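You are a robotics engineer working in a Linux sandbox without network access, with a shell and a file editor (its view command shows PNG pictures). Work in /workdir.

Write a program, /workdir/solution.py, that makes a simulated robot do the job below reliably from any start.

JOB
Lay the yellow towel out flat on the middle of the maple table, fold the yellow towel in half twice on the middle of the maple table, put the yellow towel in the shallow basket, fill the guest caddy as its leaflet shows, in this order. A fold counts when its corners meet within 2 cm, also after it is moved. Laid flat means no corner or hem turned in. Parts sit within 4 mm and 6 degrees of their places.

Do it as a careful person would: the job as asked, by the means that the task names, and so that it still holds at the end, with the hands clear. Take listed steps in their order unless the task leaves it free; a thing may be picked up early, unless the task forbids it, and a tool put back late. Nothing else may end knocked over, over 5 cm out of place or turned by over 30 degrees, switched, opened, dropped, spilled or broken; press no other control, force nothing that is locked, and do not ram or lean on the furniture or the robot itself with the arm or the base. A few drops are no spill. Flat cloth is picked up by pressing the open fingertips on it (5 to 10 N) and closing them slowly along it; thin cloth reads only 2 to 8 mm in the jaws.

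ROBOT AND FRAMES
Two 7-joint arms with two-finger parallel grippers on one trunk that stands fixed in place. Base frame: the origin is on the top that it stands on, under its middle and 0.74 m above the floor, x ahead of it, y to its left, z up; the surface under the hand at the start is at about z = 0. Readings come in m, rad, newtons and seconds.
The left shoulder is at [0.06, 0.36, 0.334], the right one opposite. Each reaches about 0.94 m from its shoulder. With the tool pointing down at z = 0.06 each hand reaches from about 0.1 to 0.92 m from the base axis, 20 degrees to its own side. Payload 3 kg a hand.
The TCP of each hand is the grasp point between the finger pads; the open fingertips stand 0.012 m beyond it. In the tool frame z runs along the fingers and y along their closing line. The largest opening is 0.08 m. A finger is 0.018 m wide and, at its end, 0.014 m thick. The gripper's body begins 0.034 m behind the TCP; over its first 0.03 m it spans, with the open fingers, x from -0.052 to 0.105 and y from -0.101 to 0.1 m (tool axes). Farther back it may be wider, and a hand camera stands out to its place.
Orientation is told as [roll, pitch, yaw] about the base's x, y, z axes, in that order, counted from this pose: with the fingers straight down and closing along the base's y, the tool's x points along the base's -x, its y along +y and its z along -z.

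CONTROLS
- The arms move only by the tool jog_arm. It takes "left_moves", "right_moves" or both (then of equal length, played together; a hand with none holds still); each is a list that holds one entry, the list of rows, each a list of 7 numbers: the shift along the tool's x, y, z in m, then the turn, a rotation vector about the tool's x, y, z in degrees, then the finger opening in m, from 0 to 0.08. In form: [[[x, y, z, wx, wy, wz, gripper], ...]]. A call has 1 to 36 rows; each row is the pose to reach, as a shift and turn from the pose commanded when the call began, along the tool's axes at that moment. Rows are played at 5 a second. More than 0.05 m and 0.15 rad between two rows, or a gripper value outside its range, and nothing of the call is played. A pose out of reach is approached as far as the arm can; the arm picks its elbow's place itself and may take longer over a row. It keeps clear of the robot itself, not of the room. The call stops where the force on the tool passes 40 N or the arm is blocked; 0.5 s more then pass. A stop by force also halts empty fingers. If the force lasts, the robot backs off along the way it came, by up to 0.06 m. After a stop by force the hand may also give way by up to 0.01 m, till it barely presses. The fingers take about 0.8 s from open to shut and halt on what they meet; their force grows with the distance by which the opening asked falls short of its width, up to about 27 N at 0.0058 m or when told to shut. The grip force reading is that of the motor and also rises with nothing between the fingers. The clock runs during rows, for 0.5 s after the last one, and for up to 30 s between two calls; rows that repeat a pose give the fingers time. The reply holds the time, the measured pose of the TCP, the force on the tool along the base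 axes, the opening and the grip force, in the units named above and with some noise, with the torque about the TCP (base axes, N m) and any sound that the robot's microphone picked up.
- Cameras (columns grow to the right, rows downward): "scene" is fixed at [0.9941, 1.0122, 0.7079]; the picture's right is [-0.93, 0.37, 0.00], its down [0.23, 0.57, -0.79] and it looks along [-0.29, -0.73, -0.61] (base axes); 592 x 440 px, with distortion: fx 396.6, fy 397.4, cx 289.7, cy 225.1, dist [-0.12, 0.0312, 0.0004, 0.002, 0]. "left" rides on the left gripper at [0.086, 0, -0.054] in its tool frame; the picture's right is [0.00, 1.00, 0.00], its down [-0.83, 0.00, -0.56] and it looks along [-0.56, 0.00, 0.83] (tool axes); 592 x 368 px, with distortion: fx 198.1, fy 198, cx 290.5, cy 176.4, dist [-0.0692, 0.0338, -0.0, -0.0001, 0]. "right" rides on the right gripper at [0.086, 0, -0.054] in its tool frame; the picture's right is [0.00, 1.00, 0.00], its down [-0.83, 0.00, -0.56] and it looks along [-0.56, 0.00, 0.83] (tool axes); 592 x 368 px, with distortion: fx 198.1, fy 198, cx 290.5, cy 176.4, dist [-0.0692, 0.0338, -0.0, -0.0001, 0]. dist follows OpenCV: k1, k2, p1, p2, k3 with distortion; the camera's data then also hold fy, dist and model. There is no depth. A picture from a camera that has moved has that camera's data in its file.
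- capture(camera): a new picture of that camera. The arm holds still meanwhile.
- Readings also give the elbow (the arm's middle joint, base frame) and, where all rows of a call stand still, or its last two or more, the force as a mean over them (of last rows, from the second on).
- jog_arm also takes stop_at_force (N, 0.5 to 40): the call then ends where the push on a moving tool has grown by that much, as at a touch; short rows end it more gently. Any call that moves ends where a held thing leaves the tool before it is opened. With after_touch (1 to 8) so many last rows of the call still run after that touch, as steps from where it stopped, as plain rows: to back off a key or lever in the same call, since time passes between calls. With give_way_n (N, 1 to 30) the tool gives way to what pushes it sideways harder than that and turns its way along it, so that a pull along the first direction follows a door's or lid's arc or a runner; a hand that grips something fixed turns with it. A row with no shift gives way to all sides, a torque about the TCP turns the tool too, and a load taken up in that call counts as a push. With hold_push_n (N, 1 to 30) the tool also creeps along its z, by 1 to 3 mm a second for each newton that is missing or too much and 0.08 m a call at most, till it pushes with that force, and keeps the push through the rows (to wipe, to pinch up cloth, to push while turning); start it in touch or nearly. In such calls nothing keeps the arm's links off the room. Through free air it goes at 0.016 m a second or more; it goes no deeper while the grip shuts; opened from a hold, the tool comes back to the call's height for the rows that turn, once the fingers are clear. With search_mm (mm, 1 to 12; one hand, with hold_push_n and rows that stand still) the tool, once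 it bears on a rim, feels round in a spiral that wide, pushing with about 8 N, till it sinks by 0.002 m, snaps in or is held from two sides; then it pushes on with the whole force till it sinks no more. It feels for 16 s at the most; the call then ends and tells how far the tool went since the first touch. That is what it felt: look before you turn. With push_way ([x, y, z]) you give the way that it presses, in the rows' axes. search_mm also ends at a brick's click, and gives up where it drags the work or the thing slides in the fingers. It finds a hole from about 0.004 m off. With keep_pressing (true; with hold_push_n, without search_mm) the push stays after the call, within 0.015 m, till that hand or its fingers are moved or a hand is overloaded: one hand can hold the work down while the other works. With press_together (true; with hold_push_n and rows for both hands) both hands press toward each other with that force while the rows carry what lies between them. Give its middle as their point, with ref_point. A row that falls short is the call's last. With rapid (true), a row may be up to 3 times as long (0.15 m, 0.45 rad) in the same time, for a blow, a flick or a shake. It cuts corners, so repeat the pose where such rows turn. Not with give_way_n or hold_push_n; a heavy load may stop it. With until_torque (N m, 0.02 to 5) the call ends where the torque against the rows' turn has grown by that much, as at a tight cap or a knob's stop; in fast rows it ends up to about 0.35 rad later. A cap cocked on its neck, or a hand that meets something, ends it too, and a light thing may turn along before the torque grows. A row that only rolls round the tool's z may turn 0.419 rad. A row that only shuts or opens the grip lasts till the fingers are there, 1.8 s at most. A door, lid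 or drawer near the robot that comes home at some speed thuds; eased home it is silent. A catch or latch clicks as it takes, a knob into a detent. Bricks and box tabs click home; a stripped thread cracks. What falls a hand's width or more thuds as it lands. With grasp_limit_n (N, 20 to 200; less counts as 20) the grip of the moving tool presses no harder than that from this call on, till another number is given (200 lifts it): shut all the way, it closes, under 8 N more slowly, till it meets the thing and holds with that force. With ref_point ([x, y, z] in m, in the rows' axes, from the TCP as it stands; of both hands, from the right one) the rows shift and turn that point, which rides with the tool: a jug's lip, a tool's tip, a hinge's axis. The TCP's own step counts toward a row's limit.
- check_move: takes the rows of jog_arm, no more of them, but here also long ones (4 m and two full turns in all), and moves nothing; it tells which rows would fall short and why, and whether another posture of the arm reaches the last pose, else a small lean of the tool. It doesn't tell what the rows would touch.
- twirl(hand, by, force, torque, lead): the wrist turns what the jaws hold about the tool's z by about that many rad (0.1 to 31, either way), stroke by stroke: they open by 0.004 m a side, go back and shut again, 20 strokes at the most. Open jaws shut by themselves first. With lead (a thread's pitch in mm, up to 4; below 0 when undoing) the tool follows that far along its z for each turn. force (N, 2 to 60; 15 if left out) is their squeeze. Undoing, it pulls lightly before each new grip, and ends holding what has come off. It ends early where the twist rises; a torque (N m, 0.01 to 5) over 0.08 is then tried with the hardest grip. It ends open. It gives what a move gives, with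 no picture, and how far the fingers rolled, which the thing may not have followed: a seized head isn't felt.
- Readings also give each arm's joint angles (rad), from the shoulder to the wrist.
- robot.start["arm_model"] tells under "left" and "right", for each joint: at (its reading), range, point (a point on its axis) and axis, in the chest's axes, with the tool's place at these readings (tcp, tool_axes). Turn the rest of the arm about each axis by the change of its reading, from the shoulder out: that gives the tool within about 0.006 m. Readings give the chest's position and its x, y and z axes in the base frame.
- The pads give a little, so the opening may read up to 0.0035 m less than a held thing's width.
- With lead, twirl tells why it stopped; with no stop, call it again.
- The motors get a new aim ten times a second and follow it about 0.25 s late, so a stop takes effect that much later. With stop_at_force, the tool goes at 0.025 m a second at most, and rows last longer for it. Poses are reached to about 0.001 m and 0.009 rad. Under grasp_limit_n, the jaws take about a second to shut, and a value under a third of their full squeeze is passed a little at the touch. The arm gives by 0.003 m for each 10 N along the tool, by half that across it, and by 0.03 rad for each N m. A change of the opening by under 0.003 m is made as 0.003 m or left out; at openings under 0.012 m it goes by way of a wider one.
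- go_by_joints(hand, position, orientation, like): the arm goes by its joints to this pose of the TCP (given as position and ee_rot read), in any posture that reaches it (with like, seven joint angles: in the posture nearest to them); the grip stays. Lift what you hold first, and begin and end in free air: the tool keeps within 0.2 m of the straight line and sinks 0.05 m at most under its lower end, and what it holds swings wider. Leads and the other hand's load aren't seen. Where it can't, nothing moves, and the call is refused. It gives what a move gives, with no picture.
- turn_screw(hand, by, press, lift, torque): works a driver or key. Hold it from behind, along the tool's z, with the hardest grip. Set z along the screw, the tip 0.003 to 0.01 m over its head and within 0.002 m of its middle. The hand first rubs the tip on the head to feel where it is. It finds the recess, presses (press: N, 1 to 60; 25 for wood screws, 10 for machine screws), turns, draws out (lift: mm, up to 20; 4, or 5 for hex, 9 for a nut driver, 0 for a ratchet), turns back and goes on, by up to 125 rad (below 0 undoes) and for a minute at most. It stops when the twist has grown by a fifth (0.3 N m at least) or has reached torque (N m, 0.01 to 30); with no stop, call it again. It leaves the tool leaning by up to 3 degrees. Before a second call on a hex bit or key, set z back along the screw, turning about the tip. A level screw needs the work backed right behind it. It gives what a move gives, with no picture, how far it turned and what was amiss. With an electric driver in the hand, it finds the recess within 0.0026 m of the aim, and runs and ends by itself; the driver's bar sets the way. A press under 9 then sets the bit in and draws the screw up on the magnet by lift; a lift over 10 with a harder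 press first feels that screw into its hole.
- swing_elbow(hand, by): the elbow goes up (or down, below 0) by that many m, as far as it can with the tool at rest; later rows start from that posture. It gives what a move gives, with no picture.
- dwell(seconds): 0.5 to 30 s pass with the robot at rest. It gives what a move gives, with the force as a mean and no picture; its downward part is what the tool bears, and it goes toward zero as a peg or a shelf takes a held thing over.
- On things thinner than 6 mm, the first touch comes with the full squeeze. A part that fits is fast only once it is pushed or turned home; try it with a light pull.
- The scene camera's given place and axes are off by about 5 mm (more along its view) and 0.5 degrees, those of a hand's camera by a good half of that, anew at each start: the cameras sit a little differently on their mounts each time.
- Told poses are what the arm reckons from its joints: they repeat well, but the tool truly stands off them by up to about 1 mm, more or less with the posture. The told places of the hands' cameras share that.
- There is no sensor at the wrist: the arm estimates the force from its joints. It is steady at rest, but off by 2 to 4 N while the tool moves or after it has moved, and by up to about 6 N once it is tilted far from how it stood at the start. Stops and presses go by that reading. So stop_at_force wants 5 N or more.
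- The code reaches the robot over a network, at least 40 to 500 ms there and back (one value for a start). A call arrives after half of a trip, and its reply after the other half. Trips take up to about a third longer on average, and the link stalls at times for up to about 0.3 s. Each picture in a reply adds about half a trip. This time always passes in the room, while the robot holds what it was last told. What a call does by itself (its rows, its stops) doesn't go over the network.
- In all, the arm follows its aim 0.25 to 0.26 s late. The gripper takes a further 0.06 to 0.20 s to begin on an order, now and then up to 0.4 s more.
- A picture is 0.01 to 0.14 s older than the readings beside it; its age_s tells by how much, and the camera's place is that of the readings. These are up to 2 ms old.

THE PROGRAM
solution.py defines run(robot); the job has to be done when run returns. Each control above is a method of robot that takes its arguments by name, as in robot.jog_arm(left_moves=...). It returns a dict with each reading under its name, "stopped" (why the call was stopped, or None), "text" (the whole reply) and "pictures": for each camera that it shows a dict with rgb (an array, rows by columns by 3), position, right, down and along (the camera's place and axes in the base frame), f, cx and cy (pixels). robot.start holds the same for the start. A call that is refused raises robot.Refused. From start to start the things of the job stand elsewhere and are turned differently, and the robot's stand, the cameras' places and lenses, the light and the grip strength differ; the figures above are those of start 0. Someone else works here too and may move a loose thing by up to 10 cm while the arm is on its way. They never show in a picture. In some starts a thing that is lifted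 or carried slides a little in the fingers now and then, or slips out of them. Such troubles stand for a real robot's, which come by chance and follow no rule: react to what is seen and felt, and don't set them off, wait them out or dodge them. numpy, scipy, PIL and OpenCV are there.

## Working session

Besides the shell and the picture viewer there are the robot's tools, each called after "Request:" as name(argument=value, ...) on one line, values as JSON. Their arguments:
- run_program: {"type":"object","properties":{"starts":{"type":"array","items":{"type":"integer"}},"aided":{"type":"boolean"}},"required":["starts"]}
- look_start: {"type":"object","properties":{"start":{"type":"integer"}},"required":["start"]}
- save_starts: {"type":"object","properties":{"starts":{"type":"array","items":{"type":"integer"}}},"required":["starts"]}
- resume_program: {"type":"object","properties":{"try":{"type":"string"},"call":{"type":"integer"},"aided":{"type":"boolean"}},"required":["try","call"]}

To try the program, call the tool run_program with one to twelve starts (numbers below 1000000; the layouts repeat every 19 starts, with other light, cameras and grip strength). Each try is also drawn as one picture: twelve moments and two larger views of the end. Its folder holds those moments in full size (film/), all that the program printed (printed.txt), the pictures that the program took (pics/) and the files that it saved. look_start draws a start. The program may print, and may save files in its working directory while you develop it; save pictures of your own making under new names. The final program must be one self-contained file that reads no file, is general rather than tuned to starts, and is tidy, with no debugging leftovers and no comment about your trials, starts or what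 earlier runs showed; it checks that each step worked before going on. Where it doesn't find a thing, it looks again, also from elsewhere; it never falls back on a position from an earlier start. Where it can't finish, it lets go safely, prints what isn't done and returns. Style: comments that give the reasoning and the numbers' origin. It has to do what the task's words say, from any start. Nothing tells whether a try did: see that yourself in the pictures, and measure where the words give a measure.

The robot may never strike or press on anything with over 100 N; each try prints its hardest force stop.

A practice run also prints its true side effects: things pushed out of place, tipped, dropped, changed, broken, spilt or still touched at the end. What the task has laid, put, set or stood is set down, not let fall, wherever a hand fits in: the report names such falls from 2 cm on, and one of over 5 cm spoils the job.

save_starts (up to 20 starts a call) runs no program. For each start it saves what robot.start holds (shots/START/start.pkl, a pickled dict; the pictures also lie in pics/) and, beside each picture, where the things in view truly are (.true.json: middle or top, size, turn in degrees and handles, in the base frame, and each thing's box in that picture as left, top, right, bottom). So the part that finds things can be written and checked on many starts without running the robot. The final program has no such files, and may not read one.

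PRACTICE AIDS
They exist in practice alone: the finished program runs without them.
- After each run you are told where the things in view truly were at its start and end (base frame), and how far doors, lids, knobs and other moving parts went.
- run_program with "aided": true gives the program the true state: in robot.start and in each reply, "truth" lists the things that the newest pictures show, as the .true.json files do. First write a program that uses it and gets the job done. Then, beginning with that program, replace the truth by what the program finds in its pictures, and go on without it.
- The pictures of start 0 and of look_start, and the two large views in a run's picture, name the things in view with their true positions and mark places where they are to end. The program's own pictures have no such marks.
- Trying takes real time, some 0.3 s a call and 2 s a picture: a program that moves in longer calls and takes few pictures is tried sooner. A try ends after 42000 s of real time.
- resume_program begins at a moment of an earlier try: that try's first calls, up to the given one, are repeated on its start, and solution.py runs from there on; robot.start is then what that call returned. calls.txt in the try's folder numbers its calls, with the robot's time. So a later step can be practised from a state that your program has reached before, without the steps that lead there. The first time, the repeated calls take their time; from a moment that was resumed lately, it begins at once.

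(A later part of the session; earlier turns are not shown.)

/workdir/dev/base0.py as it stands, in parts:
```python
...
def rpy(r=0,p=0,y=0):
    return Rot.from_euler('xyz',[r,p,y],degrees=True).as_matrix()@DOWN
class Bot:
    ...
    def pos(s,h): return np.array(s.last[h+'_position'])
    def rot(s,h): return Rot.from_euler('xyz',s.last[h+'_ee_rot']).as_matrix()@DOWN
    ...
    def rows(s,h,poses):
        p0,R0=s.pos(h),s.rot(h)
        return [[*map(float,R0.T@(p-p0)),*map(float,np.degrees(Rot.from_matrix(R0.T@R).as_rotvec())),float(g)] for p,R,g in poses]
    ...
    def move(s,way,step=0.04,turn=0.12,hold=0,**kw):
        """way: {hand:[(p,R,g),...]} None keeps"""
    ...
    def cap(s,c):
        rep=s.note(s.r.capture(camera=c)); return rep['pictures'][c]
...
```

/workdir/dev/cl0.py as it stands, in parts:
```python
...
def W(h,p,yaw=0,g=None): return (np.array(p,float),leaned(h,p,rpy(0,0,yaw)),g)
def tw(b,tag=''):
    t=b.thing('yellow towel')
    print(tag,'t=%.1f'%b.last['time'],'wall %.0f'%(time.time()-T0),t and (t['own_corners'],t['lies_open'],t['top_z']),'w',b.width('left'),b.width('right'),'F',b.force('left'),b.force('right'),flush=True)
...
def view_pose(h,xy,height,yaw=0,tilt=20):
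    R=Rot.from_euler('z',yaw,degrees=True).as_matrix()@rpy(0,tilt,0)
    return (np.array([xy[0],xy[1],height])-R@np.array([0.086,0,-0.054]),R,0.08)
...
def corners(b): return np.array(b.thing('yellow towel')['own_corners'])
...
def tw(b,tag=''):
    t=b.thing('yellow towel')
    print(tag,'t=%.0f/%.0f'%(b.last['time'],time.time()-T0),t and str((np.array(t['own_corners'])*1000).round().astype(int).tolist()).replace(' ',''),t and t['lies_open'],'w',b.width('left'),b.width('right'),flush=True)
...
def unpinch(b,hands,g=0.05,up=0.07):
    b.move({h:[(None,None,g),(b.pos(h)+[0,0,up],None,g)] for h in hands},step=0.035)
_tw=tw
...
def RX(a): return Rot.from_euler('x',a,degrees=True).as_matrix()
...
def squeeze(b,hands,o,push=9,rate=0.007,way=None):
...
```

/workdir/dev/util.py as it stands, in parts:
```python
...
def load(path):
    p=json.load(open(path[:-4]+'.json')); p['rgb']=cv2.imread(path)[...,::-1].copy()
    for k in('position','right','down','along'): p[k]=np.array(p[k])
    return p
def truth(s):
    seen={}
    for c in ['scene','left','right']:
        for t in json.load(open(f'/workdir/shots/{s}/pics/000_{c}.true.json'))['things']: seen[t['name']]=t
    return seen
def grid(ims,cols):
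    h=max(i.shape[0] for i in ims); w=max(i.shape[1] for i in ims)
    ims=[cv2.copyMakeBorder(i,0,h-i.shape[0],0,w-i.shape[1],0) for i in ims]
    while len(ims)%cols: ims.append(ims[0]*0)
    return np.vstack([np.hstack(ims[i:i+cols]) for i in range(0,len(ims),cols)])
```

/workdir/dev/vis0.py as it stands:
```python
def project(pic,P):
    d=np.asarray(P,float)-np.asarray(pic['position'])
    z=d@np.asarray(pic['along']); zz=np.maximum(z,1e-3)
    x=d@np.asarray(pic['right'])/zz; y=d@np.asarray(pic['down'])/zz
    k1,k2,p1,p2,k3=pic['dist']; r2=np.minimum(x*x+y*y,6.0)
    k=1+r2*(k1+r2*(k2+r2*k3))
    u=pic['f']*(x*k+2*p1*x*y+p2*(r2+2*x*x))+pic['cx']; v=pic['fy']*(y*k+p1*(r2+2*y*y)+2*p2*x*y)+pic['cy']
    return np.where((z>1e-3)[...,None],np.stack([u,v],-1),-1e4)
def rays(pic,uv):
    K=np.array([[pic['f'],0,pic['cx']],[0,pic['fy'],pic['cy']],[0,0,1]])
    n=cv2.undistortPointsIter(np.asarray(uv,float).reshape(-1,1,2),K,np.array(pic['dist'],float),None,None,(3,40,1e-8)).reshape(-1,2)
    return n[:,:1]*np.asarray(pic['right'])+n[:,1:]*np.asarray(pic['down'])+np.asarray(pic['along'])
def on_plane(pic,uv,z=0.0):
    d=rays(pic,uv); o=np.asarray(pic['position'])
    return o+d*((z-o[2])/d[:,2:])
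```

View /workdir/start0/pics/000_scene.png

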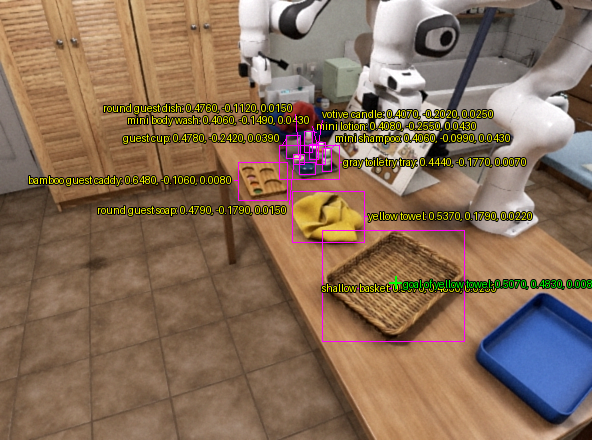

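```bash
cd /workdir; cat dev/util.py dev/layouts.py dev/mont.py dev/ortho.py; python3 -c "
import json
d=json.load(open('shots/0/pics/000_scene.true.json'))
for t in (d['things'] if isinstance(d,dict) else d): print(t)
print([k for k in d] if isinstance(d,dict) else '')
"; ls shots/0/pics; ls runs/014_start11 runs/014_start11/pics; tail -5 runs/014_start11/calls.txt
```

```text
import json,cv2,numpy as np,glob,os,pickle
exec(open('/workdir/dev/vis0.py').read())
def load(path):
    p=json.load(open(path[:-4]+'.json')); p['rgb']=cv2.imread(path)[...,::-1].copy()
    for k in('position','right','down','along'): p[k]=np.array(p[k])
    return p
def truth(s):
    seen={}
    for c in ['scene','left','right']:
        for t in json.load(open(f'/workdir/shots/{s}/pics/000_{c}.true.json'))['things']: seen[t['name']]=t
    return seen
def grid(ims,cols):
    h=max(i.shape[0] for i in ims); w=max(i.shape[1] for i in ims)
    ims=[cv2.copyMakeBorder(i,0,h-i.shape[0],0,w-i.shape[1],0) for i in ims]
    while len(ims)%cols: ims.append(ims[0]*0)
    return np.vstack([np.hstack(ims[i:i+cols]) for i in range(0,len(ims),cols)])
import json,cv2,numpy as np
tiles=[]
for s in range(19):
    seen={}
    for c in ['scene','left','right']:
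        for t in json.load(open(f'shots/{s}/pics/000_{c}.true.json'))['things']: seen[t['name']]=t
    S=300; im=np.full((270,450,3),255,np.uint8)
    P=lambda x,y:(int((y+0.65)*S),int((x+0.1)*S))
    cv2.line(im,P(0.74,-1),P(0.74,1),(0,0,0))
    for y in(-.36,.36): cv2.circle(im,P(0.06,y),30,(0,0,0)); cv2.circle(im,P(0.06,y),240,(200,200,200))
    ext={}
    for n,t in seen.items():
        if n in('shallow basket','gray toiletry tray','bamboo guest caddy','guest caddy leaflet','small wash tub'):
            b=cv2.boxPoints(((t['centre'][0],t['centre'][1]),tuple(t['size'][:2]),t['yaw']+(90 if n=='shallow basket' else 0)*0))
            if n=='shallow basket': b=cv2.boxPoints(((t['centre'][0],t['centre'][1]),tuple(t['size'][:2]),t['yaw']))
            ext[n]=b
            cv2.polylines(im,[np.array([P(*p) for p in b])],True,(0,0,200))
    y0=seen['middle of the maple table']['top'][1]
    lo=max(ext['gray toiletry tray'][:,1].max(),ext['bamboo guest caddy'][:,1].max()); hi=ext['shallow basket'][:,1].min()
    cv2.rectangle(im,P(0.31,(lo+hi)/2-.14),P(0.71,(lo+hi)/2+.14),(0,200,200),1)
    cv2.putText(im,f'{s} w={hi-lo:.3f}',(3,15),0,0.5,0)
    lf=ext.get('guest caddy leaflet')
    print(s,y0,'lane %.3f %.3f w %.3f'%(lo,hi,hi-lo),'leaflet xmax,ymax',None if lf is None else lf.max(0).round(3))
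    tiles.append(im)
tiles.append(tiles[0]*0)
cv2.imwrite('v/a.png',np.vstack([np.hstack(tiles[i:i+4]) for i in range(0,20,4)]))
import sys,cv2,numpy as np,glob,os
# mont.py out cols scale files...
out,cols,sc=sys.argv[1],int(sys.argv[2]),float(sys.argv[3])
ims=[]
for f in sys.argv[4:]:
    i=cv2.imread(f); i=cv2.resize(i,None,fx=sc,fy=sc,interpolation=cv2.INTER_CUBIC if sc>1 else cv2.INTER_AREA)
    cv2.putText(i,'/'.join(f.split('/')[-3:]).replace('/pics','').replace('/film','')[-34:-4],(3,12),0,0.42,(255,255,255),1); ims.append(i)
h=max(i.shape[0] for i in ims); w=max(i.shape[1] for i in ims)
ims=[cv2.copyMakeBorder(i,0,h-i.shape[0],0,w-i.shape[1],0) for i in ims]
while len(ims)%cols: ims.append(ims[0]*0)
cv2.imwrite(out,np.vstack([np.hstack(ims[i:i+cols]) for i in range(0,len(ims),cols)]))
from util import *
tiles=[]
for s in [0,1,2,3,4,5,7,9,10,14,15,16]:
    p=load(f'/workdir/shots/{s}/pics/000_scene.png'); T=truth(s); y0=T['middle of the maple table']['top'][1]
    S=330
    X,Y=np.meshgrid(np.arange(-0.15,0.85,1/S),np.arange(y0-0.8,y0+1.0,1/S),indexing='ij')
    uv=project(p,np.stack([X,Y,X*0+0.0],-1)).astype(np.float32)
    im=cv2.remap(p['rgb'][...,::-1].copy(),uv[...,0],uv[...,1],cv2.INTER_LINEAR)
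    im=(255*(im/255.)**0.75).astype(np.uint8)
    for y in np.arange(-0.8,1.0,0.1): cv2.line(im,(int((y+.8)*S),0),(int((y+.8)*S),330),(255,255,255) if abs(y)<.01 else (120,120,120),1)
    for x in (0,.2,.4,.6,.74): cv2.line(im,(0,int((x+.15)*S)),(600,int((x+.15)*S)),(120,120,120),1)
    cv2.putText(im,str(s),(3,15),0,.6,(255,255,255),2); tiles.append(im)
cv2.imwrite('/workdir/v/a.png',grid(tiles,3))
{'name': 'yellow towel', 'centre': [0.537, 0.179, 0.022], 'corners': [[0.505, 0.301, 0.01], [0.46, 0.123, 0.025], [0.605, 0.088, 0.01], [0.629, 0.239, 0.005]], 'top_z': 0.071, 'own_corners': [[0.521, 0.118, 0.003], [0.447, 0.237, 0.004], [0.51, 0.242, 0.041], [0.593, 0.085, 0.003]], 'lies_open': 0.29, 'box': [292, 191, 364, 242]}
{'name': 'middle of the maple table', 'top': [0.46, 0.18, 0.0], 'size': [1.0, 0.56], 'yaw': 90.0}
{'name': 'towel basket', 'top': [0.507, 0.483, 0.008], 'size': [0.2, 0.27], 'yaw': 110.0}
{'name': 'bamboo guest caddy', 'centre': [0.648, -0.106, 0.008], 'size': [0.2, 0.124, 0.015], 'yaw': -94.0, 'tilt': 0, 'foot_top_z': [0.0, 0.015], 'box': [238, 162, 287, 200]}
{'name': 'mini shampoo', 'centre': [0.406, -0.099, 0.043], 'size': [0.03, 0.03, 0.078], 'yaw': 91.0, 'tilt': 0, 'foot_top_z': [0.004, 0.082], 'box': [322, 148, 331, 171]}
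{'name': 'mini lotion', 'centre': [0.408, -0.255, 0.043], 'size': [0.03, 0.03, 0.078], 'yaw': 91.0, 'tilt': 0, 'foot_top_z': [0.004, 0.082], 'box': [304, 131, 312, 152]}
{'name': 'mini body wash', 'centre': [0.406, -0.149, 0.043], 'size': [0.03, 0.03, 0.078], 'yaw': 91.0, 'tilt': 0, 'foot_top_z': [0.004, 0.082], 'box': [316, 142, 325, 164]}
{'name': 'votive candle', 'centre': [0.407, -0.202, 0.025], 'size': [0.042, 0.042, 0.042], 'yaw': 91.0, 'tilt': 0, 'foot_top_z': [0.004, 0.046], 'box': [309, 144, 318, 159]}
{'name': 'round guest dish', 'centre': [0.476, -0.112, 0.015], 'size': [0.056, 0.056, 0.022], 'yaw': 91.0, 'tilt': 0, 'foot_top_z': [0.004, 0.026], 'box': [299, 162, 315, 174]}
{'name': 'guest cup', 'centre': [0.478, -0.242, 0.039], 'size': [0.05, 0.05, 0.07], 'yaw': 91.0, 'tilt': 0, 'foot_top_z': [0.004, 0.074], 'box': [286, 135, 300, 158]}
{'name': 'round guest soap', 'centre': [0.479, -0.179, 0.015], 'size': [0.041, 0.041, 0.022], 'yaw': 91.0, 'tilt': 0, 'foot_top_z': [0.004, 0.026], 'box': [293, 154, 304, 164]}
{'name': 'gray toiletry tray', 'centre': [0.444, -0.177, 0.007], 'size': [0.22, 0.15, 0.014], 'yaw': 91.0, 'tilt': 0, 'foot_top_z': [0.0, 0.014], 'box': [279, 145, 339, 179]}
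{'name': 'shallow basket', 'centre': [0.507, 0.483, 0.023], 'size': [0.236, 0.306, 0.046], 'yaw': 110.0, 'tilt': 0, 'foot_top_z': [0.0, 0.046], 'box': [322, 230, 464, 341]}
['time_s', 'things']
000_left.json
000_left.png
000_left.true.json
000_right.json
000_right.png
000_right.true.json
000_scene.json
000_scene.png
000_scene.true.json
runs/014_start11:
calls.txt
film
film.png
pics
printed.txt
solution.py

runs/014_start11/pics:
089_left.json
089_left.png
091_scene.json
091_scene.png
093_scene.json
093_scene.png
095_scene.json
095_scene.png
097_scene.json
097_scene.png
099_scene.json
099_scene.png
101_scene.json
101_scene.png
103_scene.json
103_scene.png
105_scene.json
105_scene.png
107_scene.json
107_scene.png
110_left.json
110_left.png
111_right.json
111_right.png
112_scene.json
112_scene.png
85 184.1 s jog_arm
86 187.6 s jog_arm
87 187.8 s capture
88 188.0 s capture
89 188.2 s capture
```

```bash
cd /workdir; for r in 014 015 016 017 018 019; do echo "## $r"; cut -c1-200 runs/${r}_start11/printed.txt; done; cat dev/e12.py | tail -22
```

```text
## 014
[0.5662 0.4465 0.1832] [0.5626 0.0763 0.1821] [ 0.9  1.8 -0.2] [ 2.   0.3 -0.3]
hang t=162/34 [[384,469,29],[384,63,27],[408,59,28],[405,472,28]] 0.13 w 0.0037 0.0041
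touch t=165/80 [[470,469,4],[471,62,5],[480,57,3],[477,475,3]] 0.31 w 0.0037 0.0041
lay A t=167/110 [[524,469,7],[527,63,7],[535,59,3],[531,475,4]] 0.49 w 0.0041 0.0041
hang t=169/148 [[706,471,26],[709,62,26],[731,60,31],[722,473,27]] 0.16 w 0.0037 0.0041
touch t=171/172 [[654,474,3],[657,61,3],[664,60,9],[664,474,5]] 0.33 w 0.0037 0.0041
lay B t=173/202 [[567,474,4],[569,61,3],[576,60,10],[580,474,8]] 0.49 w 0.0037 0.0041
hang t=177/246 [[697,473,24],[688,64,25],[721,60,27],[714,474,25]] 0.14 w 0.0037 0.0041
touch t=179/267 [[623,475,3],[624,59,3],[632,59,9],[631,473,4]] 0.31 w 0.0037 0.0041
lay C t=181/291 [[568,474,4],[570,60,3],[574,60,10],[576,472,8]] 0.49 w 0.0037 0.0041
fold1? t=188/325 [[574,472,4],[578,63,3],[582,63,10],[581,470,9]] 0.5 w 0.0799 0.0799
Traceback (most recent call last):
  File "solution.py", line 253, in run
    try: run2(robot)
         ~~~~^^^^^^^
  File "solution.py", line 270, in run2
    c=corners(b)[:,:2]; m=np.array(b.thing('yellow towel')['middle'])[:2]; print(m)
                                   ~~~~~~~~~~~~~~~~~~~~~~~^^^^^^^^^^
KeyError: 'middle'
## 015
 t=188/2 [[574,472,4],[578,63,3],[582,63,10],[581,470,9]] 0.5 w 0.0799 0.0799
[0.5108 0.267 ]
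  closed 3.4s [0.0239 0.5   ] [0.0195 8.2    0.0085]
pinch mid2 t=197/70 [[566,459,4],[573,71,3],[578,71,10],[570,458,9]] 0.45 w 0.0085 0.0799
hang mid2 t=200/111 [[553,271,23],[563,253,22],[586,246,37],[553,284,31]] 0.08 w 0.0081 0.0799
lay2 t=207/187 [[544,228,3],[555,219,5],[578,225,11],[546,246,3]] 0.27 w 0.0081 0.0799
fold2? t=212/220 [[544,228,3],[555,218,5],[579,225,10],[546,246,3]] 0.28 w 0.0795 0.0799
## 016
 t=188/1 [[574,472,4],[578,63,3],[582,63,10],[581,470,9]] 0.5 w 0.0799 0.0799
[0.5115 0.453 ]
  closed 10.5s [0.0216 3.5   ] [0.0195 9.8    0.0089]
pinch end t=204/154 [[546,473,3],[579,64,3],[583,64,10],[551,470,8]] 0.45 w 0.0089 0.0799
lift t=206/185 [[515,459,66],[582,77,3],[586,77,10],[529,451,74]] 0.41 w 0.0085 0.0799
hang t=212/245 [[518,326,398],[546,324,77],[550,317,87],[528,319,407]] 0.08 w 0.0085 0.0799
## 017
 t=188/1 [[574,472,4],[578,63,3],[582,63,10],[581,470,9]] 0.5 w 0.0799 0.0799
[0.5188 0.267 ]
  closed 10.2s [0.0222 2.1   ] [0.0188 8.8    0.0096]
pinch mid2 t=203/117 [[573,447,4],[576,90,3],[580,90,10],[581,444,8]] 0.41 w 0.0096 0.0799
hang mid2 t=206/157 [[567,279,18],[590,263,42],[597,252,46],[579,288,39]] 0.08 w 0.0096 0.0799
hang t=209/183 [[566,77,19],[590,71,44],[599,58,49],[576,92,41]] 0.09 w 0.0096 0.0799
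lay2 t=213/226 [[560,205,3],[587,224,6],[592,220,12],[578,259,3]] 0.24 w 0.0096 0.0799
open t=214/245 [[561,210,3],[587,228,6],[593,224,11],[578,263,3]] 0.27 w 0.0396 0.0799
wipe t=216/265 [[561,214,3],[589,237,5],[593,236,11],[579,267,3]] 0.27 w 0.0396 0.0799
fold2? t=219/279 [[561,214,3],[589,237,5],[594,236,11],[579,267,3]] 0.27 w 0.0795 0.0799
## 018
 t=188/2 [[574,472,4],[578,63,3],[582,63,10],[581,470,9]] 0.5 w 0.0799 0.0799
[0.514 0.099]
stopped stopped in row 8 (left hand): the held thing left the tool; the commanded pose is now the measured one
  closed 3.6s [0.0226 1.2   ] [0.0202 5.6    0.0215]
pinch end t=198/80 [[575,458,4],[569,61,3],[574,56,20],[583,455,8]] 0.48 w 0.0215 0.0799
hang t=204/154 [[557,34,16],[574,69,411],[583,85,406],[541,40,25]] 0.09 w 0.007 0.0799
0.36769999999999997
half t=209/212 [[565,166,3],[578,375,184],[585,387,196],[539,178,3]] 0.26 w 0.0067 0.0799
over t=212/266 [[568,144,3],[541,199,13],[542,165,15],[545,158,3]] 0.24 w 0.0063 0.0799
fold2? t=217/309 [[572,160,3],[544,214,15],[549,187,20],[549,172,3]] 0.25 w 0.0799 0.0799
## 019
 t=216/8 [[544,228,3],[555,218,5],[579,225,10],[546,246,3]] 0.28 w 0.0795 0.0799
0.43719240774179224
stopped stopped in row 9 (left hand): the held thing left the tool; the commanded pose is now the measured one
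  closed 5.3s [0.023  9.1    0.0096]
pinch t=224/77 [[545,247,3],[556,237,5],[578,245,10],[547,265,3]] 0.24 w 0.0096 0.0799
rim t=227/112 [[544,431,3],[555,427,8],[577,436,13],[546,449,3]] 0.21 w 0.0096 0.0799
rim2 t=229/130 [[552,533,44],[560,527,58],[576,530,65],[557,536,34]] 0.2 w 0.0096 0.0799
in t=231/158 [[554,553,16],[563,546,21],[577,549,28],[559,555,11]] 0.24 w 0.0096 0.0799
end t=233/179 [[554,552,16],[563,545,21],[578,548,28],[559,554,11]] 0.25 w 0.0799 0.0799
def run2(robot):
    b=Bot(robot); yc=0.265
    tw(b); c=corners(b)[:,:2]; m=c.mean(0)-[0.060,0]; print(m)
    b.move({'right':[side_view(0.5,-0.1)],'left':[W('left',[*m,0.12],0,0.078)]},turn=0.14)
    pinch3(b,{'left':(m,0,0.078)},rate=0.007,zc=0.022,push=9); b.cap('left'); tw(b,'pinch mid2')
    b.go('left',b.pos('left')+[0,0,0.21],hold=3);  b.cap('right'); b.cap('left'); tw(b,'hang mid2')
    L=0.205; y0=0.08
    b.move({'left':[([m[0],y0,0.23],None,None)]},hold=3); tw(b,'hang')
    b.move({'left':[([m[0],y0+h,z],None,None) for h,z in [(0,L+0.006),(0.10,L-0.008),(0.16,L-0.035),(0.29,0.055),(0.31,0.038)]]},step=0.03); b.cap('left'); tw(b,'lay2')
    p=b.pos('left')
    b.move({'left':[(p+[0,0.008,0],None,0.025),(p+[0,0.016,0],None,0.04)]}); b.cap('left'); tw(b,'open')
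    b.move({'left':[(p+[0,0.065,-0.004],None,0.04)]},step=0.012); b.cap('left'); tw(b,'wipe')
    b.move({'left':[(b.pos('left')+[0,0,0.06],None,0.04),view_pose('left',[0.55,0.28],0.22)]},turn=0.14); b.cap('left'); tw(b,'fold2?')
```

```bash
cd /workdir/dev; cat > ortho2.py <<'E'
from util import *
tiles=[]
for s in range(19):
    p=load(f'/workdir/shots/{s}/pics/000_scene.png'); T=truth(s); y0=T['middle of the maple table']['top'][1]
    S=300
    X,Y=np.meshgrid(np.arange(-0.1,0.8,1/S),np.arange(y0-0.55,y0+0.8,1/S),indexing='ij')
    uv=project(p,np.stack([X,Y,X*0+0.02],-1)).astype(np.float32)
    im=cv2.remap(p['rgb'][...,::-1].copy(),uv[...,0],uv[...,1],cv2.INTER_LINEAR)
    im=(255*(im/255.)**0.75).astype(np.uint8)
    P=lambda x,y:(int((y-y0+0.55)*S),int((x+0.1)*S))
    for n,t in T.items():
        if n in('shallow basket','gray toiletry tray','bamboo guest caddy','guest caddy leaflet'):
            b=cv2.boxPoints(((t['centre'][0],t['centre'][1]),tuple(t['size'][:2]),t['yaw']))
            cv2.polylines(im,[np.array([P(*q) for q in b])],True,(0,0,200))
    for y in(-.36,.36): cv2.circle(im,P(0.06,y),27,(0,0,0)); cv2.circle(im,P(0.06,y),240,(255,255,255))
    cv2.putText(im,str(s),(3,15),0,.6,(255,255,255),2); tiles.append(im)
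cv2.imwrite('/workdir/v/a.png',grid(tiles,4))
E
python3 ortho2.py
```

```text
(no output)
```

View /workdir/v/a.png

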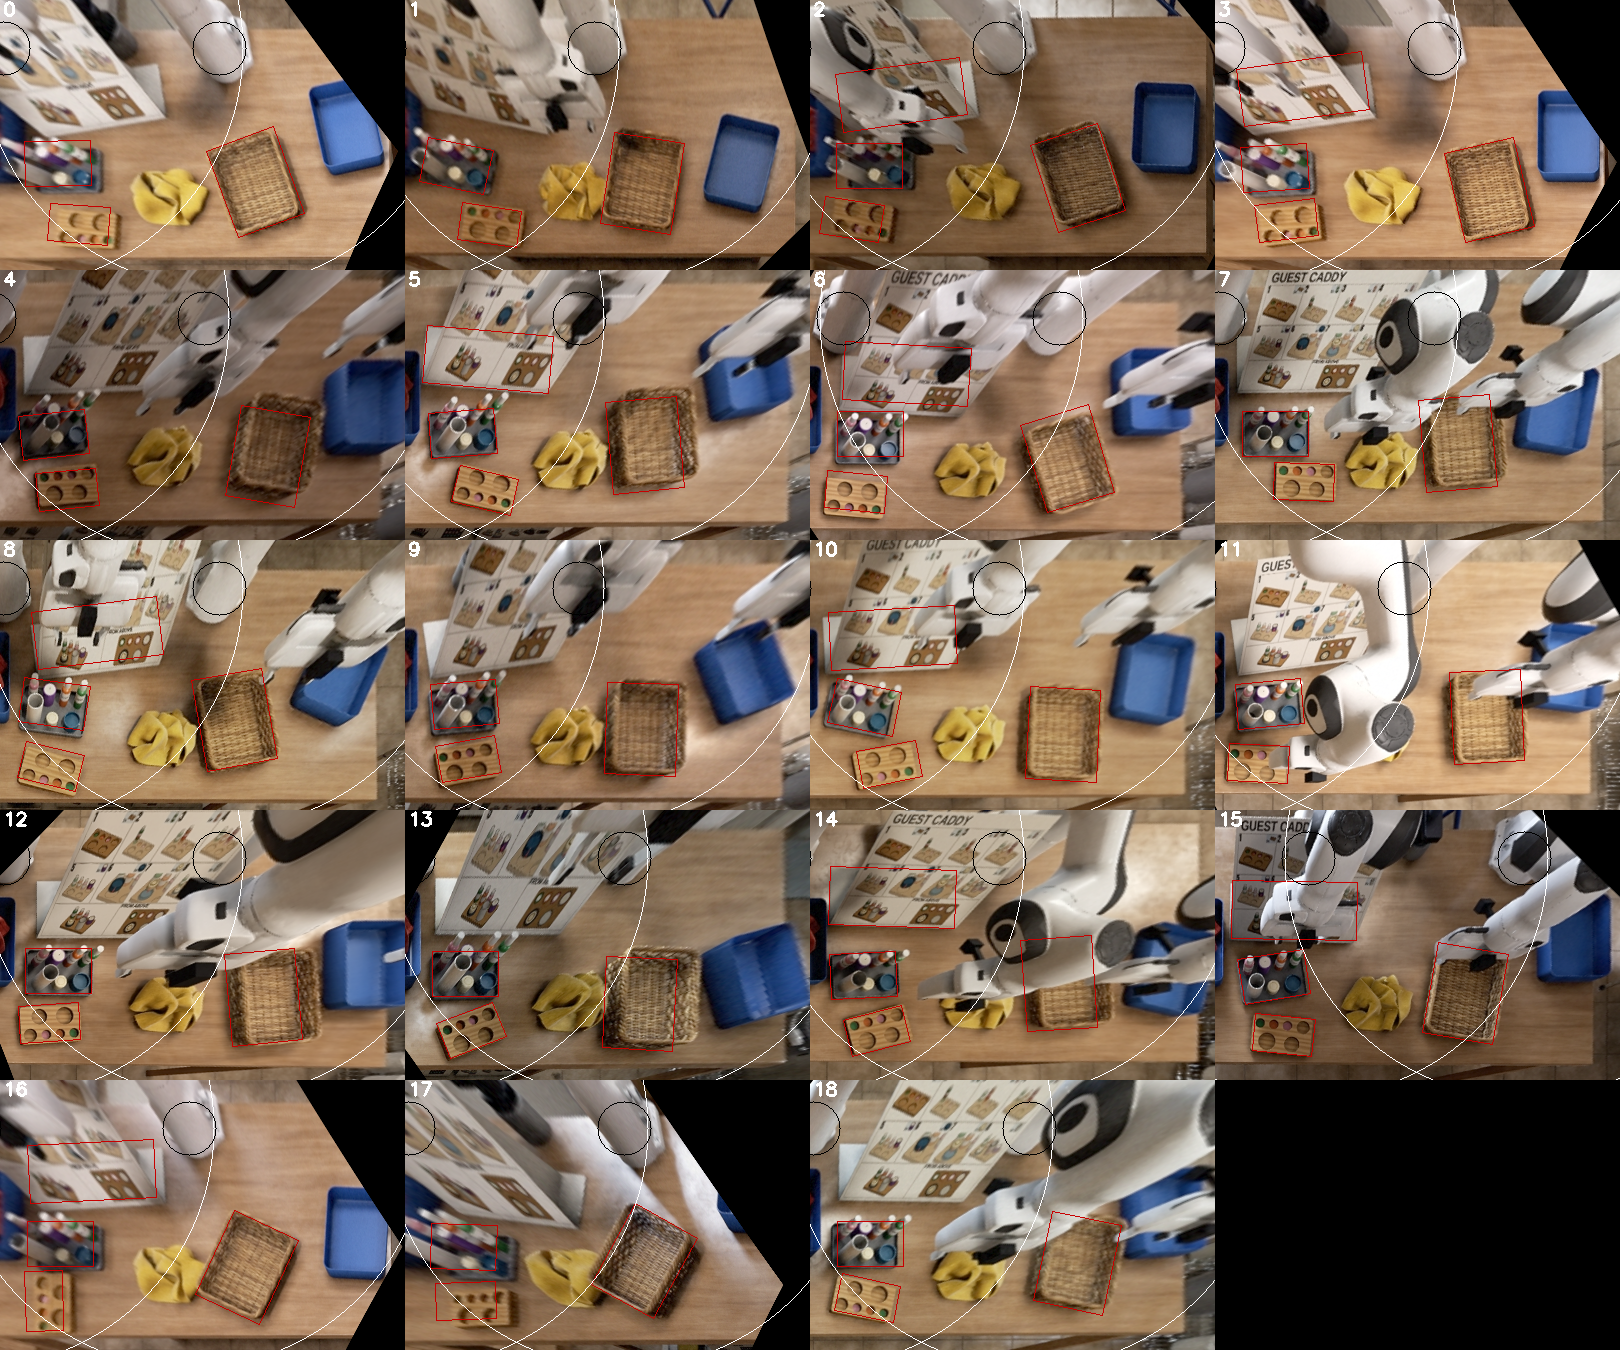

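```bash
cd /workdir; cat > dev/e15.py <<'E'
def chk(b,tag,way):
    rep=b.r.check_move(**{h+'_moves':[b.rows(h,p)] for h,p in way.items()})
    print(tag,rep['text'][:330].replace('\n',' '))
def pair(x,y,z,d,lean,roll=0,g=0.0):
    return {'right':(np.array([x-d/2,y,z]),RX(roll)@rpy(0,-lean,0),g),'left':(np.array([x+d/2,y,z]),RX(roll)@rpy(0,-lean,180),g)}
def seq(ps): return {h:[p[h] for p in ps] for h in('left','right')}
def run2(robot):
    b=Bot(robot); c=corners(b)[:,:2]; y=c[:,1].mean(); x=0.512; d=0.095
    b.move({'left':[([0.62,0.36,0.22],rpy(0,0,90),0.056),([0.62,y+0.03,0.14],rpy(0,-20,180),0.056)],'right':[([0.45,0.1,0.24],rpy(0,0,0),0.056),([0.43,y-0.03,0.14],rpy(0,-20,0),0.056)]},turn=0.14)
    for lean in(12,16,20):
      for xx,yy in((0.512,y),(0.48,0.37)):
        chk(b,'lean %d y %.2f'%(lean,yy),seq([pair(xx,yy,0.08,d,lean),pair(xx,yy,0.02,d,lean),pair(xx,yy,0.23,d,lean),pair(xx,0.1,0.23,d,lean),pair(xx,0.26,0.18,d,lean),pair(xx,0.40,0.035,d,lean)]))
    lean=18
    b.move(seq([pair(x,y,z,d,lean,g=0.056) for z in(0.07,0.033,0.023)]),turn=0.14); b.cap('left'); b.cap('right')
    squeeze(b,('left','right'),0.056,way=b.rot('right').T@[0,0,-1.0]); b.cap('left'); b.cap('right'); tw(b,'pinch')
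    b.move(seq([pair(x,y,0.10,d,lean),pair(x,y-0.03,0.23,d,lean)]),hold=1); b.cap('left'); tw(b,'hang')
    L=0.212; y0=0.08
    b.move(seq([pair(x,y0,0.235,d,lean)]),hold=2); tw(b,'hang')
    b.move(seq([pair(x,y0+h,z,d,lean) for h,z in [(0,L+0.006),(0.10,L-0.008),(0.16,L-0.035),(0.29,0.05),(0.31,0.034)]]),step=0.03); b.cap('left'); b.cap('right'); tw(b,'lay2')
    unpinch(b,('left','right'))
    b.move({'right':[([0.42,0.2,0.2],None,None),W('right',[0.5,-0.2,0.3])],'left':[([0.6,0.39,0.16],None,None),view_pose('left',[0.52,0.28],0.22,180)]},turn=0.14); b.cap('left'); tw(b,'fold2?')
E
cat dev/base0.py dev/vis0.py dev/cl0.py dev/e15.py > solution.py
```

```text
(no output)
```

Request:
resume_program(try="014_start11", call=89, aided=true)

```text
start 11: the program ran to its end; ended at 206 s after 27 calls; force stops 0; side effects: none; picture: runs/020_start11/film.png
truly, at the start (base frame, m): yellow towel middle [0.537, 0.279, 0.022], its own corners [[0.521, 0.218, 0.003], [0.447, 0.337, 0.004], [0.51, 0.342, 0.041], [0.593, 0.185, 0.003]], 29% lying open; middle of the maple table top [0.46, 0.28, 0.0], turned 90.0 degrees; towel basket top [0.489, 0.637, 0.008], turned 93.0 degrees; bamboo guest caddy middle [0.644, -0.125, 0.008], turned 87.0 degrees; mini shampoo middle [0.403, -0.013, 0.043], turned 95.0 degrees; mini lotion middle [0.418, -0.168, 0.043], turned 95.0 degrees; mini body wash middle [0.408, -0.062, 0.043], turned 95.0 degrees; votive candle middle [0.413, -0.115, 0.025], turned 95.0 degrees; round guest dish middle [0.474, -0.02, 0.015], turned 95.0 degrees; guest cup middle [0.486, -0.149, 0.039], turned 95.0 degrees; round guest soap middle [0.482, -0.086, 0.015], turned 95.0 degrees; gray toiletry tray middle [0.447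, -0.087, 0.007], turned 95.0 degrees; shallow basket middle [0.489, 0.637, 0.023], turned 93.0 degrees
truly, at the end (base frame, m): yellow towel middle [0.522, 0.266, 0.007], its own corners [[0.574, 0.472, 0.004], [0.578, 0.063, 0.003], [0.582, 0.063, 0.01], [0.581, 0.47, 0.009]], 50% lying open; middle of the maple table top [0.46, 0.28, 0.0], turned 90.0 degrees; towel basket top [0.489, 0.637, 0.008], turned 93.0 degrees; bamboo guest caddy middle [0.644, -0.125, 0.008], turned 87.0 degrees; mini shampoo middle [0.403, -0.013, 0.043], turned 95.0 degrees; mini lotion middle [0.418, -0.168, 0.043], turned 95.0 degrees; mini body wash middle [0.408, -0.062, 0.043], turned 95.0 degrees; votive candle middle [0.413, -0.115, 0.025], turned 95.0 degrees; round guest dish middle [0.474, -0.02, 0.015], turned 95.0 degrees; guest cup middle [0.486, -0.149, 0.039], turned 95.0 degrees; round guest soap middle [0.482, -0.086, 0.015], turned 95.0 degrees; guest caddy leaflet middle [0.215, 0.01, 0.133], turned 98.0 degrees; gray toiletry tray middle [0.447, -0.087, 0.007], turned 95.0 degrees; shallow basket middle [0.489, 0.637, 0.023], turned 93.0 degrees
would fall short: row 1, 2, 3, 4, 5, 6 (row 1: joint 1, 7 at its end (1 is at the shoulder); short by 0.157 m and 1.204 rad; another posture of the arm reaches the last pose) right hand would fall short: row 3, 4, 6 (row 3: the arm would meet the other arm; short by 0.049 m and 0.0 rad; no clear posture reaches the las
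lean 12 y 0.37 left hand would fall short: row 1, 2, 3, 4, 5, 6 (row 1: joint 1, 3, 7 at its end (1 is at the shoulder); short by 0.152 m and 1.204 rad; another posture of the arm reaches the last pose) right hand would fall short: row 2, 3, 4, 5, 6 (row 2: the arm is stretched; short by 0.01 m and 0.0 rad; no clear posture reaches the last po
lean 16 y 0.27 left hand would fall short: row 1, 2, 3, 4, 5, 6 (row 1: joint 1, 7 at its end (1 is at the shoulder); short by 0.157 m and 1.222 rad; another posture of the arm reaches the last pose) right hand would fall short: row 3, 6 (row 3: the arm would meet the other arm; short by 0.024 m and 0.0 rad; no clear posture reaches the last p
lean 16 y 0.37 left hand would fall short: row 1, 2, 3, 4, 5, 6 (row 1: joint 1, 3, 7 at its end (1 is at the shoulder); short by 0.152 m and 1.204 rad; another posture of the arm reaches the last pose) right hand would fall short: row 3, 4, 6 (row 3: the arm would meet the other arm; short by 0.009 m and 0.0 rad; no clear posture reaches the 
lean 20 y 0.27 left hand would fall short: row 1, 2, 3, 4, 5, 6 (row 1: joint 1, 7 at its end (1 is at the shoulder); short by 0.157 m and 1.222 rad; another posture of the arm reaches the last pose) right hand would fall short: row 6 (row 6: the arm is stretched; short by 0.043 m and 0.0 rad; no clear posture reaches the last pose from here)
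lean 20 y 0.37 left hand would fall short: row 1, 2, 3, 4, 5, 6 (row 1: joint 1, 3, 7 at its end (1 is at the shoulder); short by 0.152 m and 1.204 rad; another posture of the arm reaches the last pose) right hand would fall short: row 6 (row 6: the arm is stretched; short by 0.026 m and 0.0 rad; no clear posture reaches the last pose from her
  closed 3.5s [0.1883 2.     0.     0.1708 0.1    0.    ]
pinch t=198/47 [[574,472,4],[578,63,3],[582,63,10],[581,470,9]] 0.5 w 0.0 0.0
hang t=199/53 [[574,472,4],[578,63,3],[582,63,10],[581,470,9]] 0.5 w 0.0 0.0
hang t=200/57 [[574,472,4],[578,63,3],[582,63,10],[581,470,9]] 0.5 w 0.0 0.0
lay2 t=201/66 [[574,472,4],[578,63,3],[582,63,10],[581,470,9]] 0.5 w 0.0 0.0
fold2? t=206/80 [[574,472,4],[578,63,3],[582,63,10],[581,470,9]] 0.5 w 0.0555 0.05
```

```bash
cd /workdir; head -c 900 runs/020_start11/printed.txt; echo; python3 -c "
import pickle
s=pickle.load(open('shots/11/start.pkl','rb'))
print(s.keys())
import pprint
for h in('left','right'):
    m=s['arm_model'][h]
    print(h,{k:v for k,v in m.items() if k!='joints'})
    for j in m.get('joints',[]): print(j)
print(s['left_joint angles'],s['left_ee_rot'],s['left_position'])
"
```

```text
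lean 12 y 0.27 left hand would fall short: row 1, 2, 3, 4, 5, 6 (row 1: joint 1, 7 at its end (1 is at the shoulder); short by 0.157 m and 1.204 rad; another posture of the arm reaches the last pose) right hand would fall short: row 3, 4, 6 (row 3: the arm would meet the other arm; short by 0.049 m and 0.0 rad; no clear posture reaches the las
lean 12 y 0.37 left hand would fall short: row 1, 2, 3, 4, 5, 6 (row 1: joint 1, 3, 7 at its end (1 is at the shoulder); short by 0.152 m and 1.204 rad; another posture of the arm reaches the last pose) right hand would fall short: row 2, 3, 4, 5, 6 (row 2: the arm is stretched; short by 0.01 m and 0.0 rad; no clear posture reaches the last po
lean 16 y 0.27 left hand would fall short: row 1, 2, 3, 4, 5, 6 (row 1: joint 1, 7 at its end (1 is at the shoulder); short by 0.157 m and 1.222 rad; another posture of the arm reaches the last pose) right ha
dict_keys(['stopped', 'text', 'time', 'left_position', 'left_ee_rot', 'left_contact_force', 'left_moment', 'left_grip_width', 'left_finger_force', 'left_joint angles', 'left_elbow', 'right_position', 'right_ee_rot', 'right_contact_force', 'right_moment', 'right_grip_width', 'right_finger_force', 'right_joint angles', 'right_elbow', 'chest position', 'chest axes', 'pictures', 'arm_model'])
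left {'at': [-0.02356, -0.16842, 0.01571, 2.40227, 0.00367, 0.90844, -0.0103], 'range': [[-2.86234, 2.86234], [-1.72788, 1.72788], [-2.86234, 2.86234], [0.10472, 3.03687], [-2.86234, 2.86234], [-0.57596, 3.12414], [-3.64774, 2.07694]], 'point': [[0.06, 0.36, 0.0], [0.06, 0.36, 0.0], [0.0071, 0.3588, 0.3116], [0.0884, 0.3594, 0.3254], [0.4418, 0.3627, 0.154], [0.4418, 0.3627, 0.154], [0.5297, 0.3636, 0.047]], 'axis': [[0.0, 0.0, -1.0], [-0.0236, 0.9997, 0.0], [0.1675, 0.0039, -0.9859], [-0.0081, 1.0, 0.0026], [-0.7881, -0.008, 0.6155], [-0.0104, 0.9999, -0.0003], [0.0007, 0.0003, 1.0]], 'slides': [False, False, False, False, False, False, False], 'tcp': [0.5296, 0.3635, -0.053], 'tool_axes': [[-1.0, 0.0, 0.0007], [0.0, 1.0, -0.0003], [-0.0007, -0.0003, -1.0]]}
right {'at': [0.37577, 0.50475, 0.03613, 1.5769, -0.02025, 1.06081, 0.41678], 'range': [[-2.86234, 2.86234], [-1.72788, 1.72788], [-2.86234, 2.86234], [0.10472, 3.03687], [-2.86234, 2.86234], [-0.57596, 3.12414], [-3.64774, 2.07694]], 'point': [[0.06, -0.36, 0.0], [0.06, -0.36, 0.0], [0.2021, -0.3039, 0.2766], [0.2682, -0.2747, 0.2368], [0.612, -0.1241, 0.1211], [0.612, -0.1241, 0.1211], [0.6924, -0.0885, 0.0141]], 'axis': [[0.0, 0.0, 1.0], [-0.367, 0.9302, 0.0], [0.4498, 0.1775, 0.8753], [-0.3961, 0.918, 0.0174], [0.7977, 0.3535, -0.4885], [-0.4053, 0.9142, -0.0003], [-0.0003, -0.0004, -1.0]], 'slides': [False, False, False, False, False, False, False], 'tcp': [0.6924, -0.0885, -0.0859], 'tool_axes': [[-1.0, -0.0005, 0.0003], [-0.0005, 1.0, -0.0004], [-0.0003, -0.0004, -1.0]]}
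[-0.023, -0.168, 0.016, 2.402, 0.003, 0.908, -0.01] [0.0, 0.0, 0.0] [0.5295, 0.3635, 0.281]
```

View /workdir/runs/020_start11/film.png

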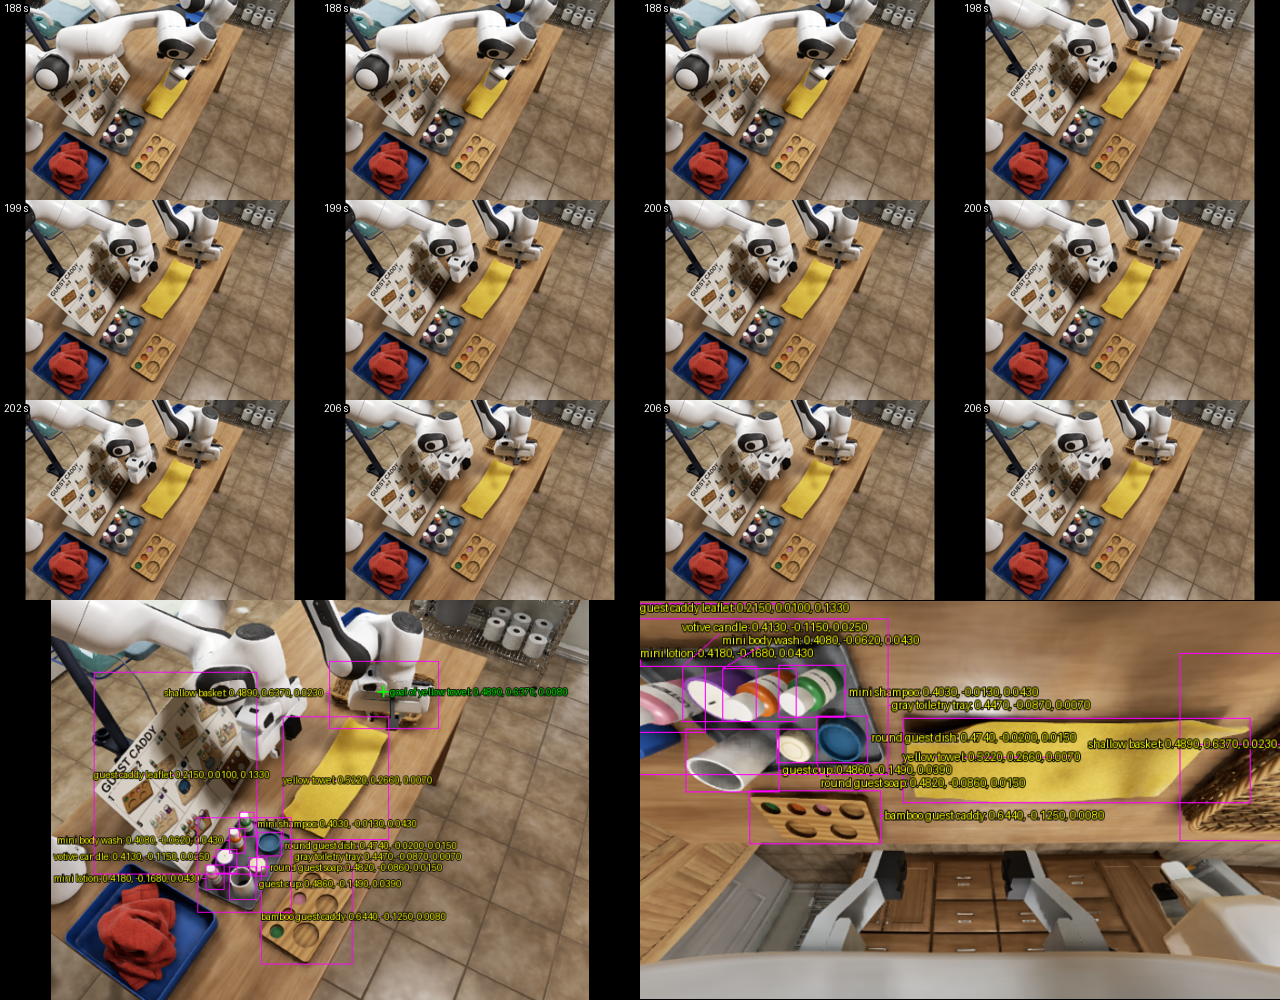

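```bash
cd /workdir; python3 - <<'E'
s=open('dev/e15.py').read()
s=s.replace("([0.62,0.36,0.22],rpy(0,0,90),0.056)","([0.62,0.40,0.22],rpy(0,0,-90),0.056)")
s=s.replace("print(tag,rep['text'][:330].replace('\\n',' '))","print(tag,rep['text'][:330].replace('\\n',' ').replace('would fall short','').replace('no clear posture reaches the last pose from here','').replace('the arm ',''))")
s=s.replace("for lean in(12,16,20)","for lean in(14,20)").replace("lean=18","lean=20").replace("y0=0.08","y0=0.06")
s=s.replace("b.cap('left'); b.cap('right')\n    squeeze","b.cap('left'); b.cap('right')\n    if b.pos('left')[2]>0.04: return\n    squeeze")
s=s.replace("view_pose('left',[0.52,0.28],0.22,180)","view_pose('left',[0.52,0.28],0.22,-179)")
open('dev/e15.py','w').write(s)
E
cat dev/base0.py dev/vis0.py dev/cl0.py dev/e15.py > solution.py
```

```text
(no output)
```

Request:
resume_program(try="014_start11", call=89, aided=true)

```text
start 11: the program ran to its end; ended at 218 s after 25 calls; force stops 0; side effects: none; picture: runs/021_start11/film.png
truly, at the start (base frame, m): yellow towel middle [0.537, 0.279, 0.022], its own corners [[0.521, 0.218, 0.003], [0.447, 0.337, 0.004], [0.51, 0.342, 0.041], [0.593, 0.185, 0.003]], 29% lying open; middle of the maple table top [0.46, 0.28, 0.0], turned 90.0 degrees; towel basket top [0.489, 0.637, 0.008], turned 93.0 degrees; bamboo guest caddy middle [0.644, -0.125, 0.008], turned 87.0 degrees; mini shampoo middle [0.403, -0.013, 0.043], turned 95.0 degrees; mini lotion middle [0.418, -0.168, 0.043], turned 95.0 degrees; mini body wash middle [0.408, -0.062, 0.043], turned 95.0 degrees; votive candle middle [0.413, -0.115, 0.025], turned 95.0 degrees; round guest dish middle [0.474, -0.02, 0.015], turned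 95.0 degrees; guest cup middle [0.486, -0.149, 0.039], turned 95.0 degrees; round guest soap middle [0.482, -0.086, 0.015], turned 95.0 degrees; gray toiletry tray middle [0.447, -0.087, 0.007], turned 95.0 degrees; shallow basket middle [0.489, 0.637, 0.023], turned 93.0 degrees
truly, at the end (base frame, m): yellow towel middle [0.529, 0.283, 0.012], its own corners [[0.584, 0.179, 0.003], [0.591, 0.175, 0.009], [0.615, 0.192, 0.013], [0.597, 0.216, 0.003]], 28% lying open; middle of the maple table top [0.46, 0.28, 0.0], turned 90.0 degrees; towel basket top [0.489, 0.637, 0.008], turned 93.0 degrees; bamboo guest caddy middle [0.644, -0.125, 0.008], turned 87.0 degrees; mini shampoo middle [0.403, -0.013, 0.043], turned 95.0 degrees; mini lotion middle [0.418, -0.168, 0.043], turned 95.0 degrees; mini body wash middle [0.408, -0.062, 0.043], turned 95.0 degrees; votive candle middle [0.413, -0.115, 0.025], turned 95.0 degrees; round guest dish middle [0.474, -0.02, 0.015], turned 95.0 degrees; guest cup middle [0.486, -0.149, 0.039], turned 95.0 degrees; round guest soap middle [0.482, -0.086, 0.015], turned 95.0 degrees; gray toiletry tray middle [0.447, -0.087, 0.007], turned 95.0 degrees; red t-shirt middle [0.347, -0.361, 0.036], its own corners (two of the hem, then the upper outer ends) [[0.426, -0.357, 0.005], [0.354, -0.365, 0.005], [0.298, -0.263, 0.005], [0.402, -0.438, 0.005]], the middle of its top edge [0.263, -0.338, 0.009], 20% lying open; guest caddy leaflet middle [0.217, 0.01, 0.133], turned 98.0 degrees; small wash tub middle [0.35, -0.352, 0.023], turned 90.0 degrees; shallow basket middle [0.489, 0.637, 0.023], turned 93.0 degrees
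lean 14 y 0.27 left hand : row 1, 2, 5 (row 1: would meet the other arm; short by 0.01 m and 0.017 rad; another posture of reaches the last pose) right hand : row 3, 4, 5, 6 (row 3: would meet the other arm; short by 0.046 m and 0.0 rad; )
lean 14 y 0.37 left hand : row 5 (row 5: would meet the other arm; short by 0.117 m and 0.0 rad; another posture of reaches the last pose) right hand : row 4, 5, 6 (row 4: would meet the other arm; short by 0.186 m and 0.0 rad; )
lean 20 y 0.27 right hand : row 6 (row 6: is stretched; short by 0.044 m and 0.0 rad; )
lean 20 y 0.37 right hand : row 6 (row 6: is stretched; short by 0.027 m and 0.0 rad; )
  closed 6.0s [0.0214 9.     0.0092 0.0187 8.7    0.0081]
pinch t=202/110 [[584,457,4],[588,86,3],[594,90,10],[591,453,9]] 0.45 w 0.0092 0.0081
hang t=205/150 [[581,243,17],[589,228,19],[608,229,39],[585,256,26]] 0.08 w 0.0085 0.0081
hang t=207/177 [[578,50,25],[583,36,27],[606,34,48],[581,65,33]] 0.08 w 0.0085 0.0081
stopped stopped in row 16 (right hand): the arm was blocked (upper arm on something outside); the commanded pose is now the measured one
lay2 t=212/238 [[584,179,3],[591,175,9],[615,192,13],[597,216,3]] 0.24 w 0.0085 0.0081
fold2? t=218/263 [[584,179,3],[591,175,9],[615,192,13],[597,216,3]] 0.28 w 0.0799 0.05
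```

```bash
cd /workdir; cat > dev/e16.py <<'E'
def shove(b,h,a,c,yaw,g,z=0.0135):
    R=rpy(0,0,yaw)
    b.move({h:[([*a,0.06],R,g),([*a,z+0.008],R,g),([*a,z],R,g)]},turn=0.14)
    b.move({h:[([*c,z],R,g)]},step=0.006); b.cap(h); _tw(b,'  pushed')
    b.move({h:[([*a,z],R,g),([*a,0.06],R,g)]},step=0.02); tw(b,'  back')
def run2(robot):
    b=Bot(robot)
    b.move({'left':[view_pose('left',[0.53,0.28],0.18)],'right':[W('right',[0.5,-0.25,0.3])]},turn=0.14); b.cap('left'); tw(b)
    shove(b,'left',(0.605,0.27),(0.555,0.27),0,0.03)
    shove(b,'left',(0.515,0.195),(0.515,0.24),-90,0.03)
    shove(b,'left',(0.60,0.28),(0.553,0.28),0,0.03)
    b.move({'left':[view_pose('left',[0.53,0.28],0.18)]},turn=0.14); b.cap('left'); tw(b)
E
cat dev/base0.py dev/vis0.py dev/cl0.py dev/e16.py > solution.py
```

```text
(no output)
```

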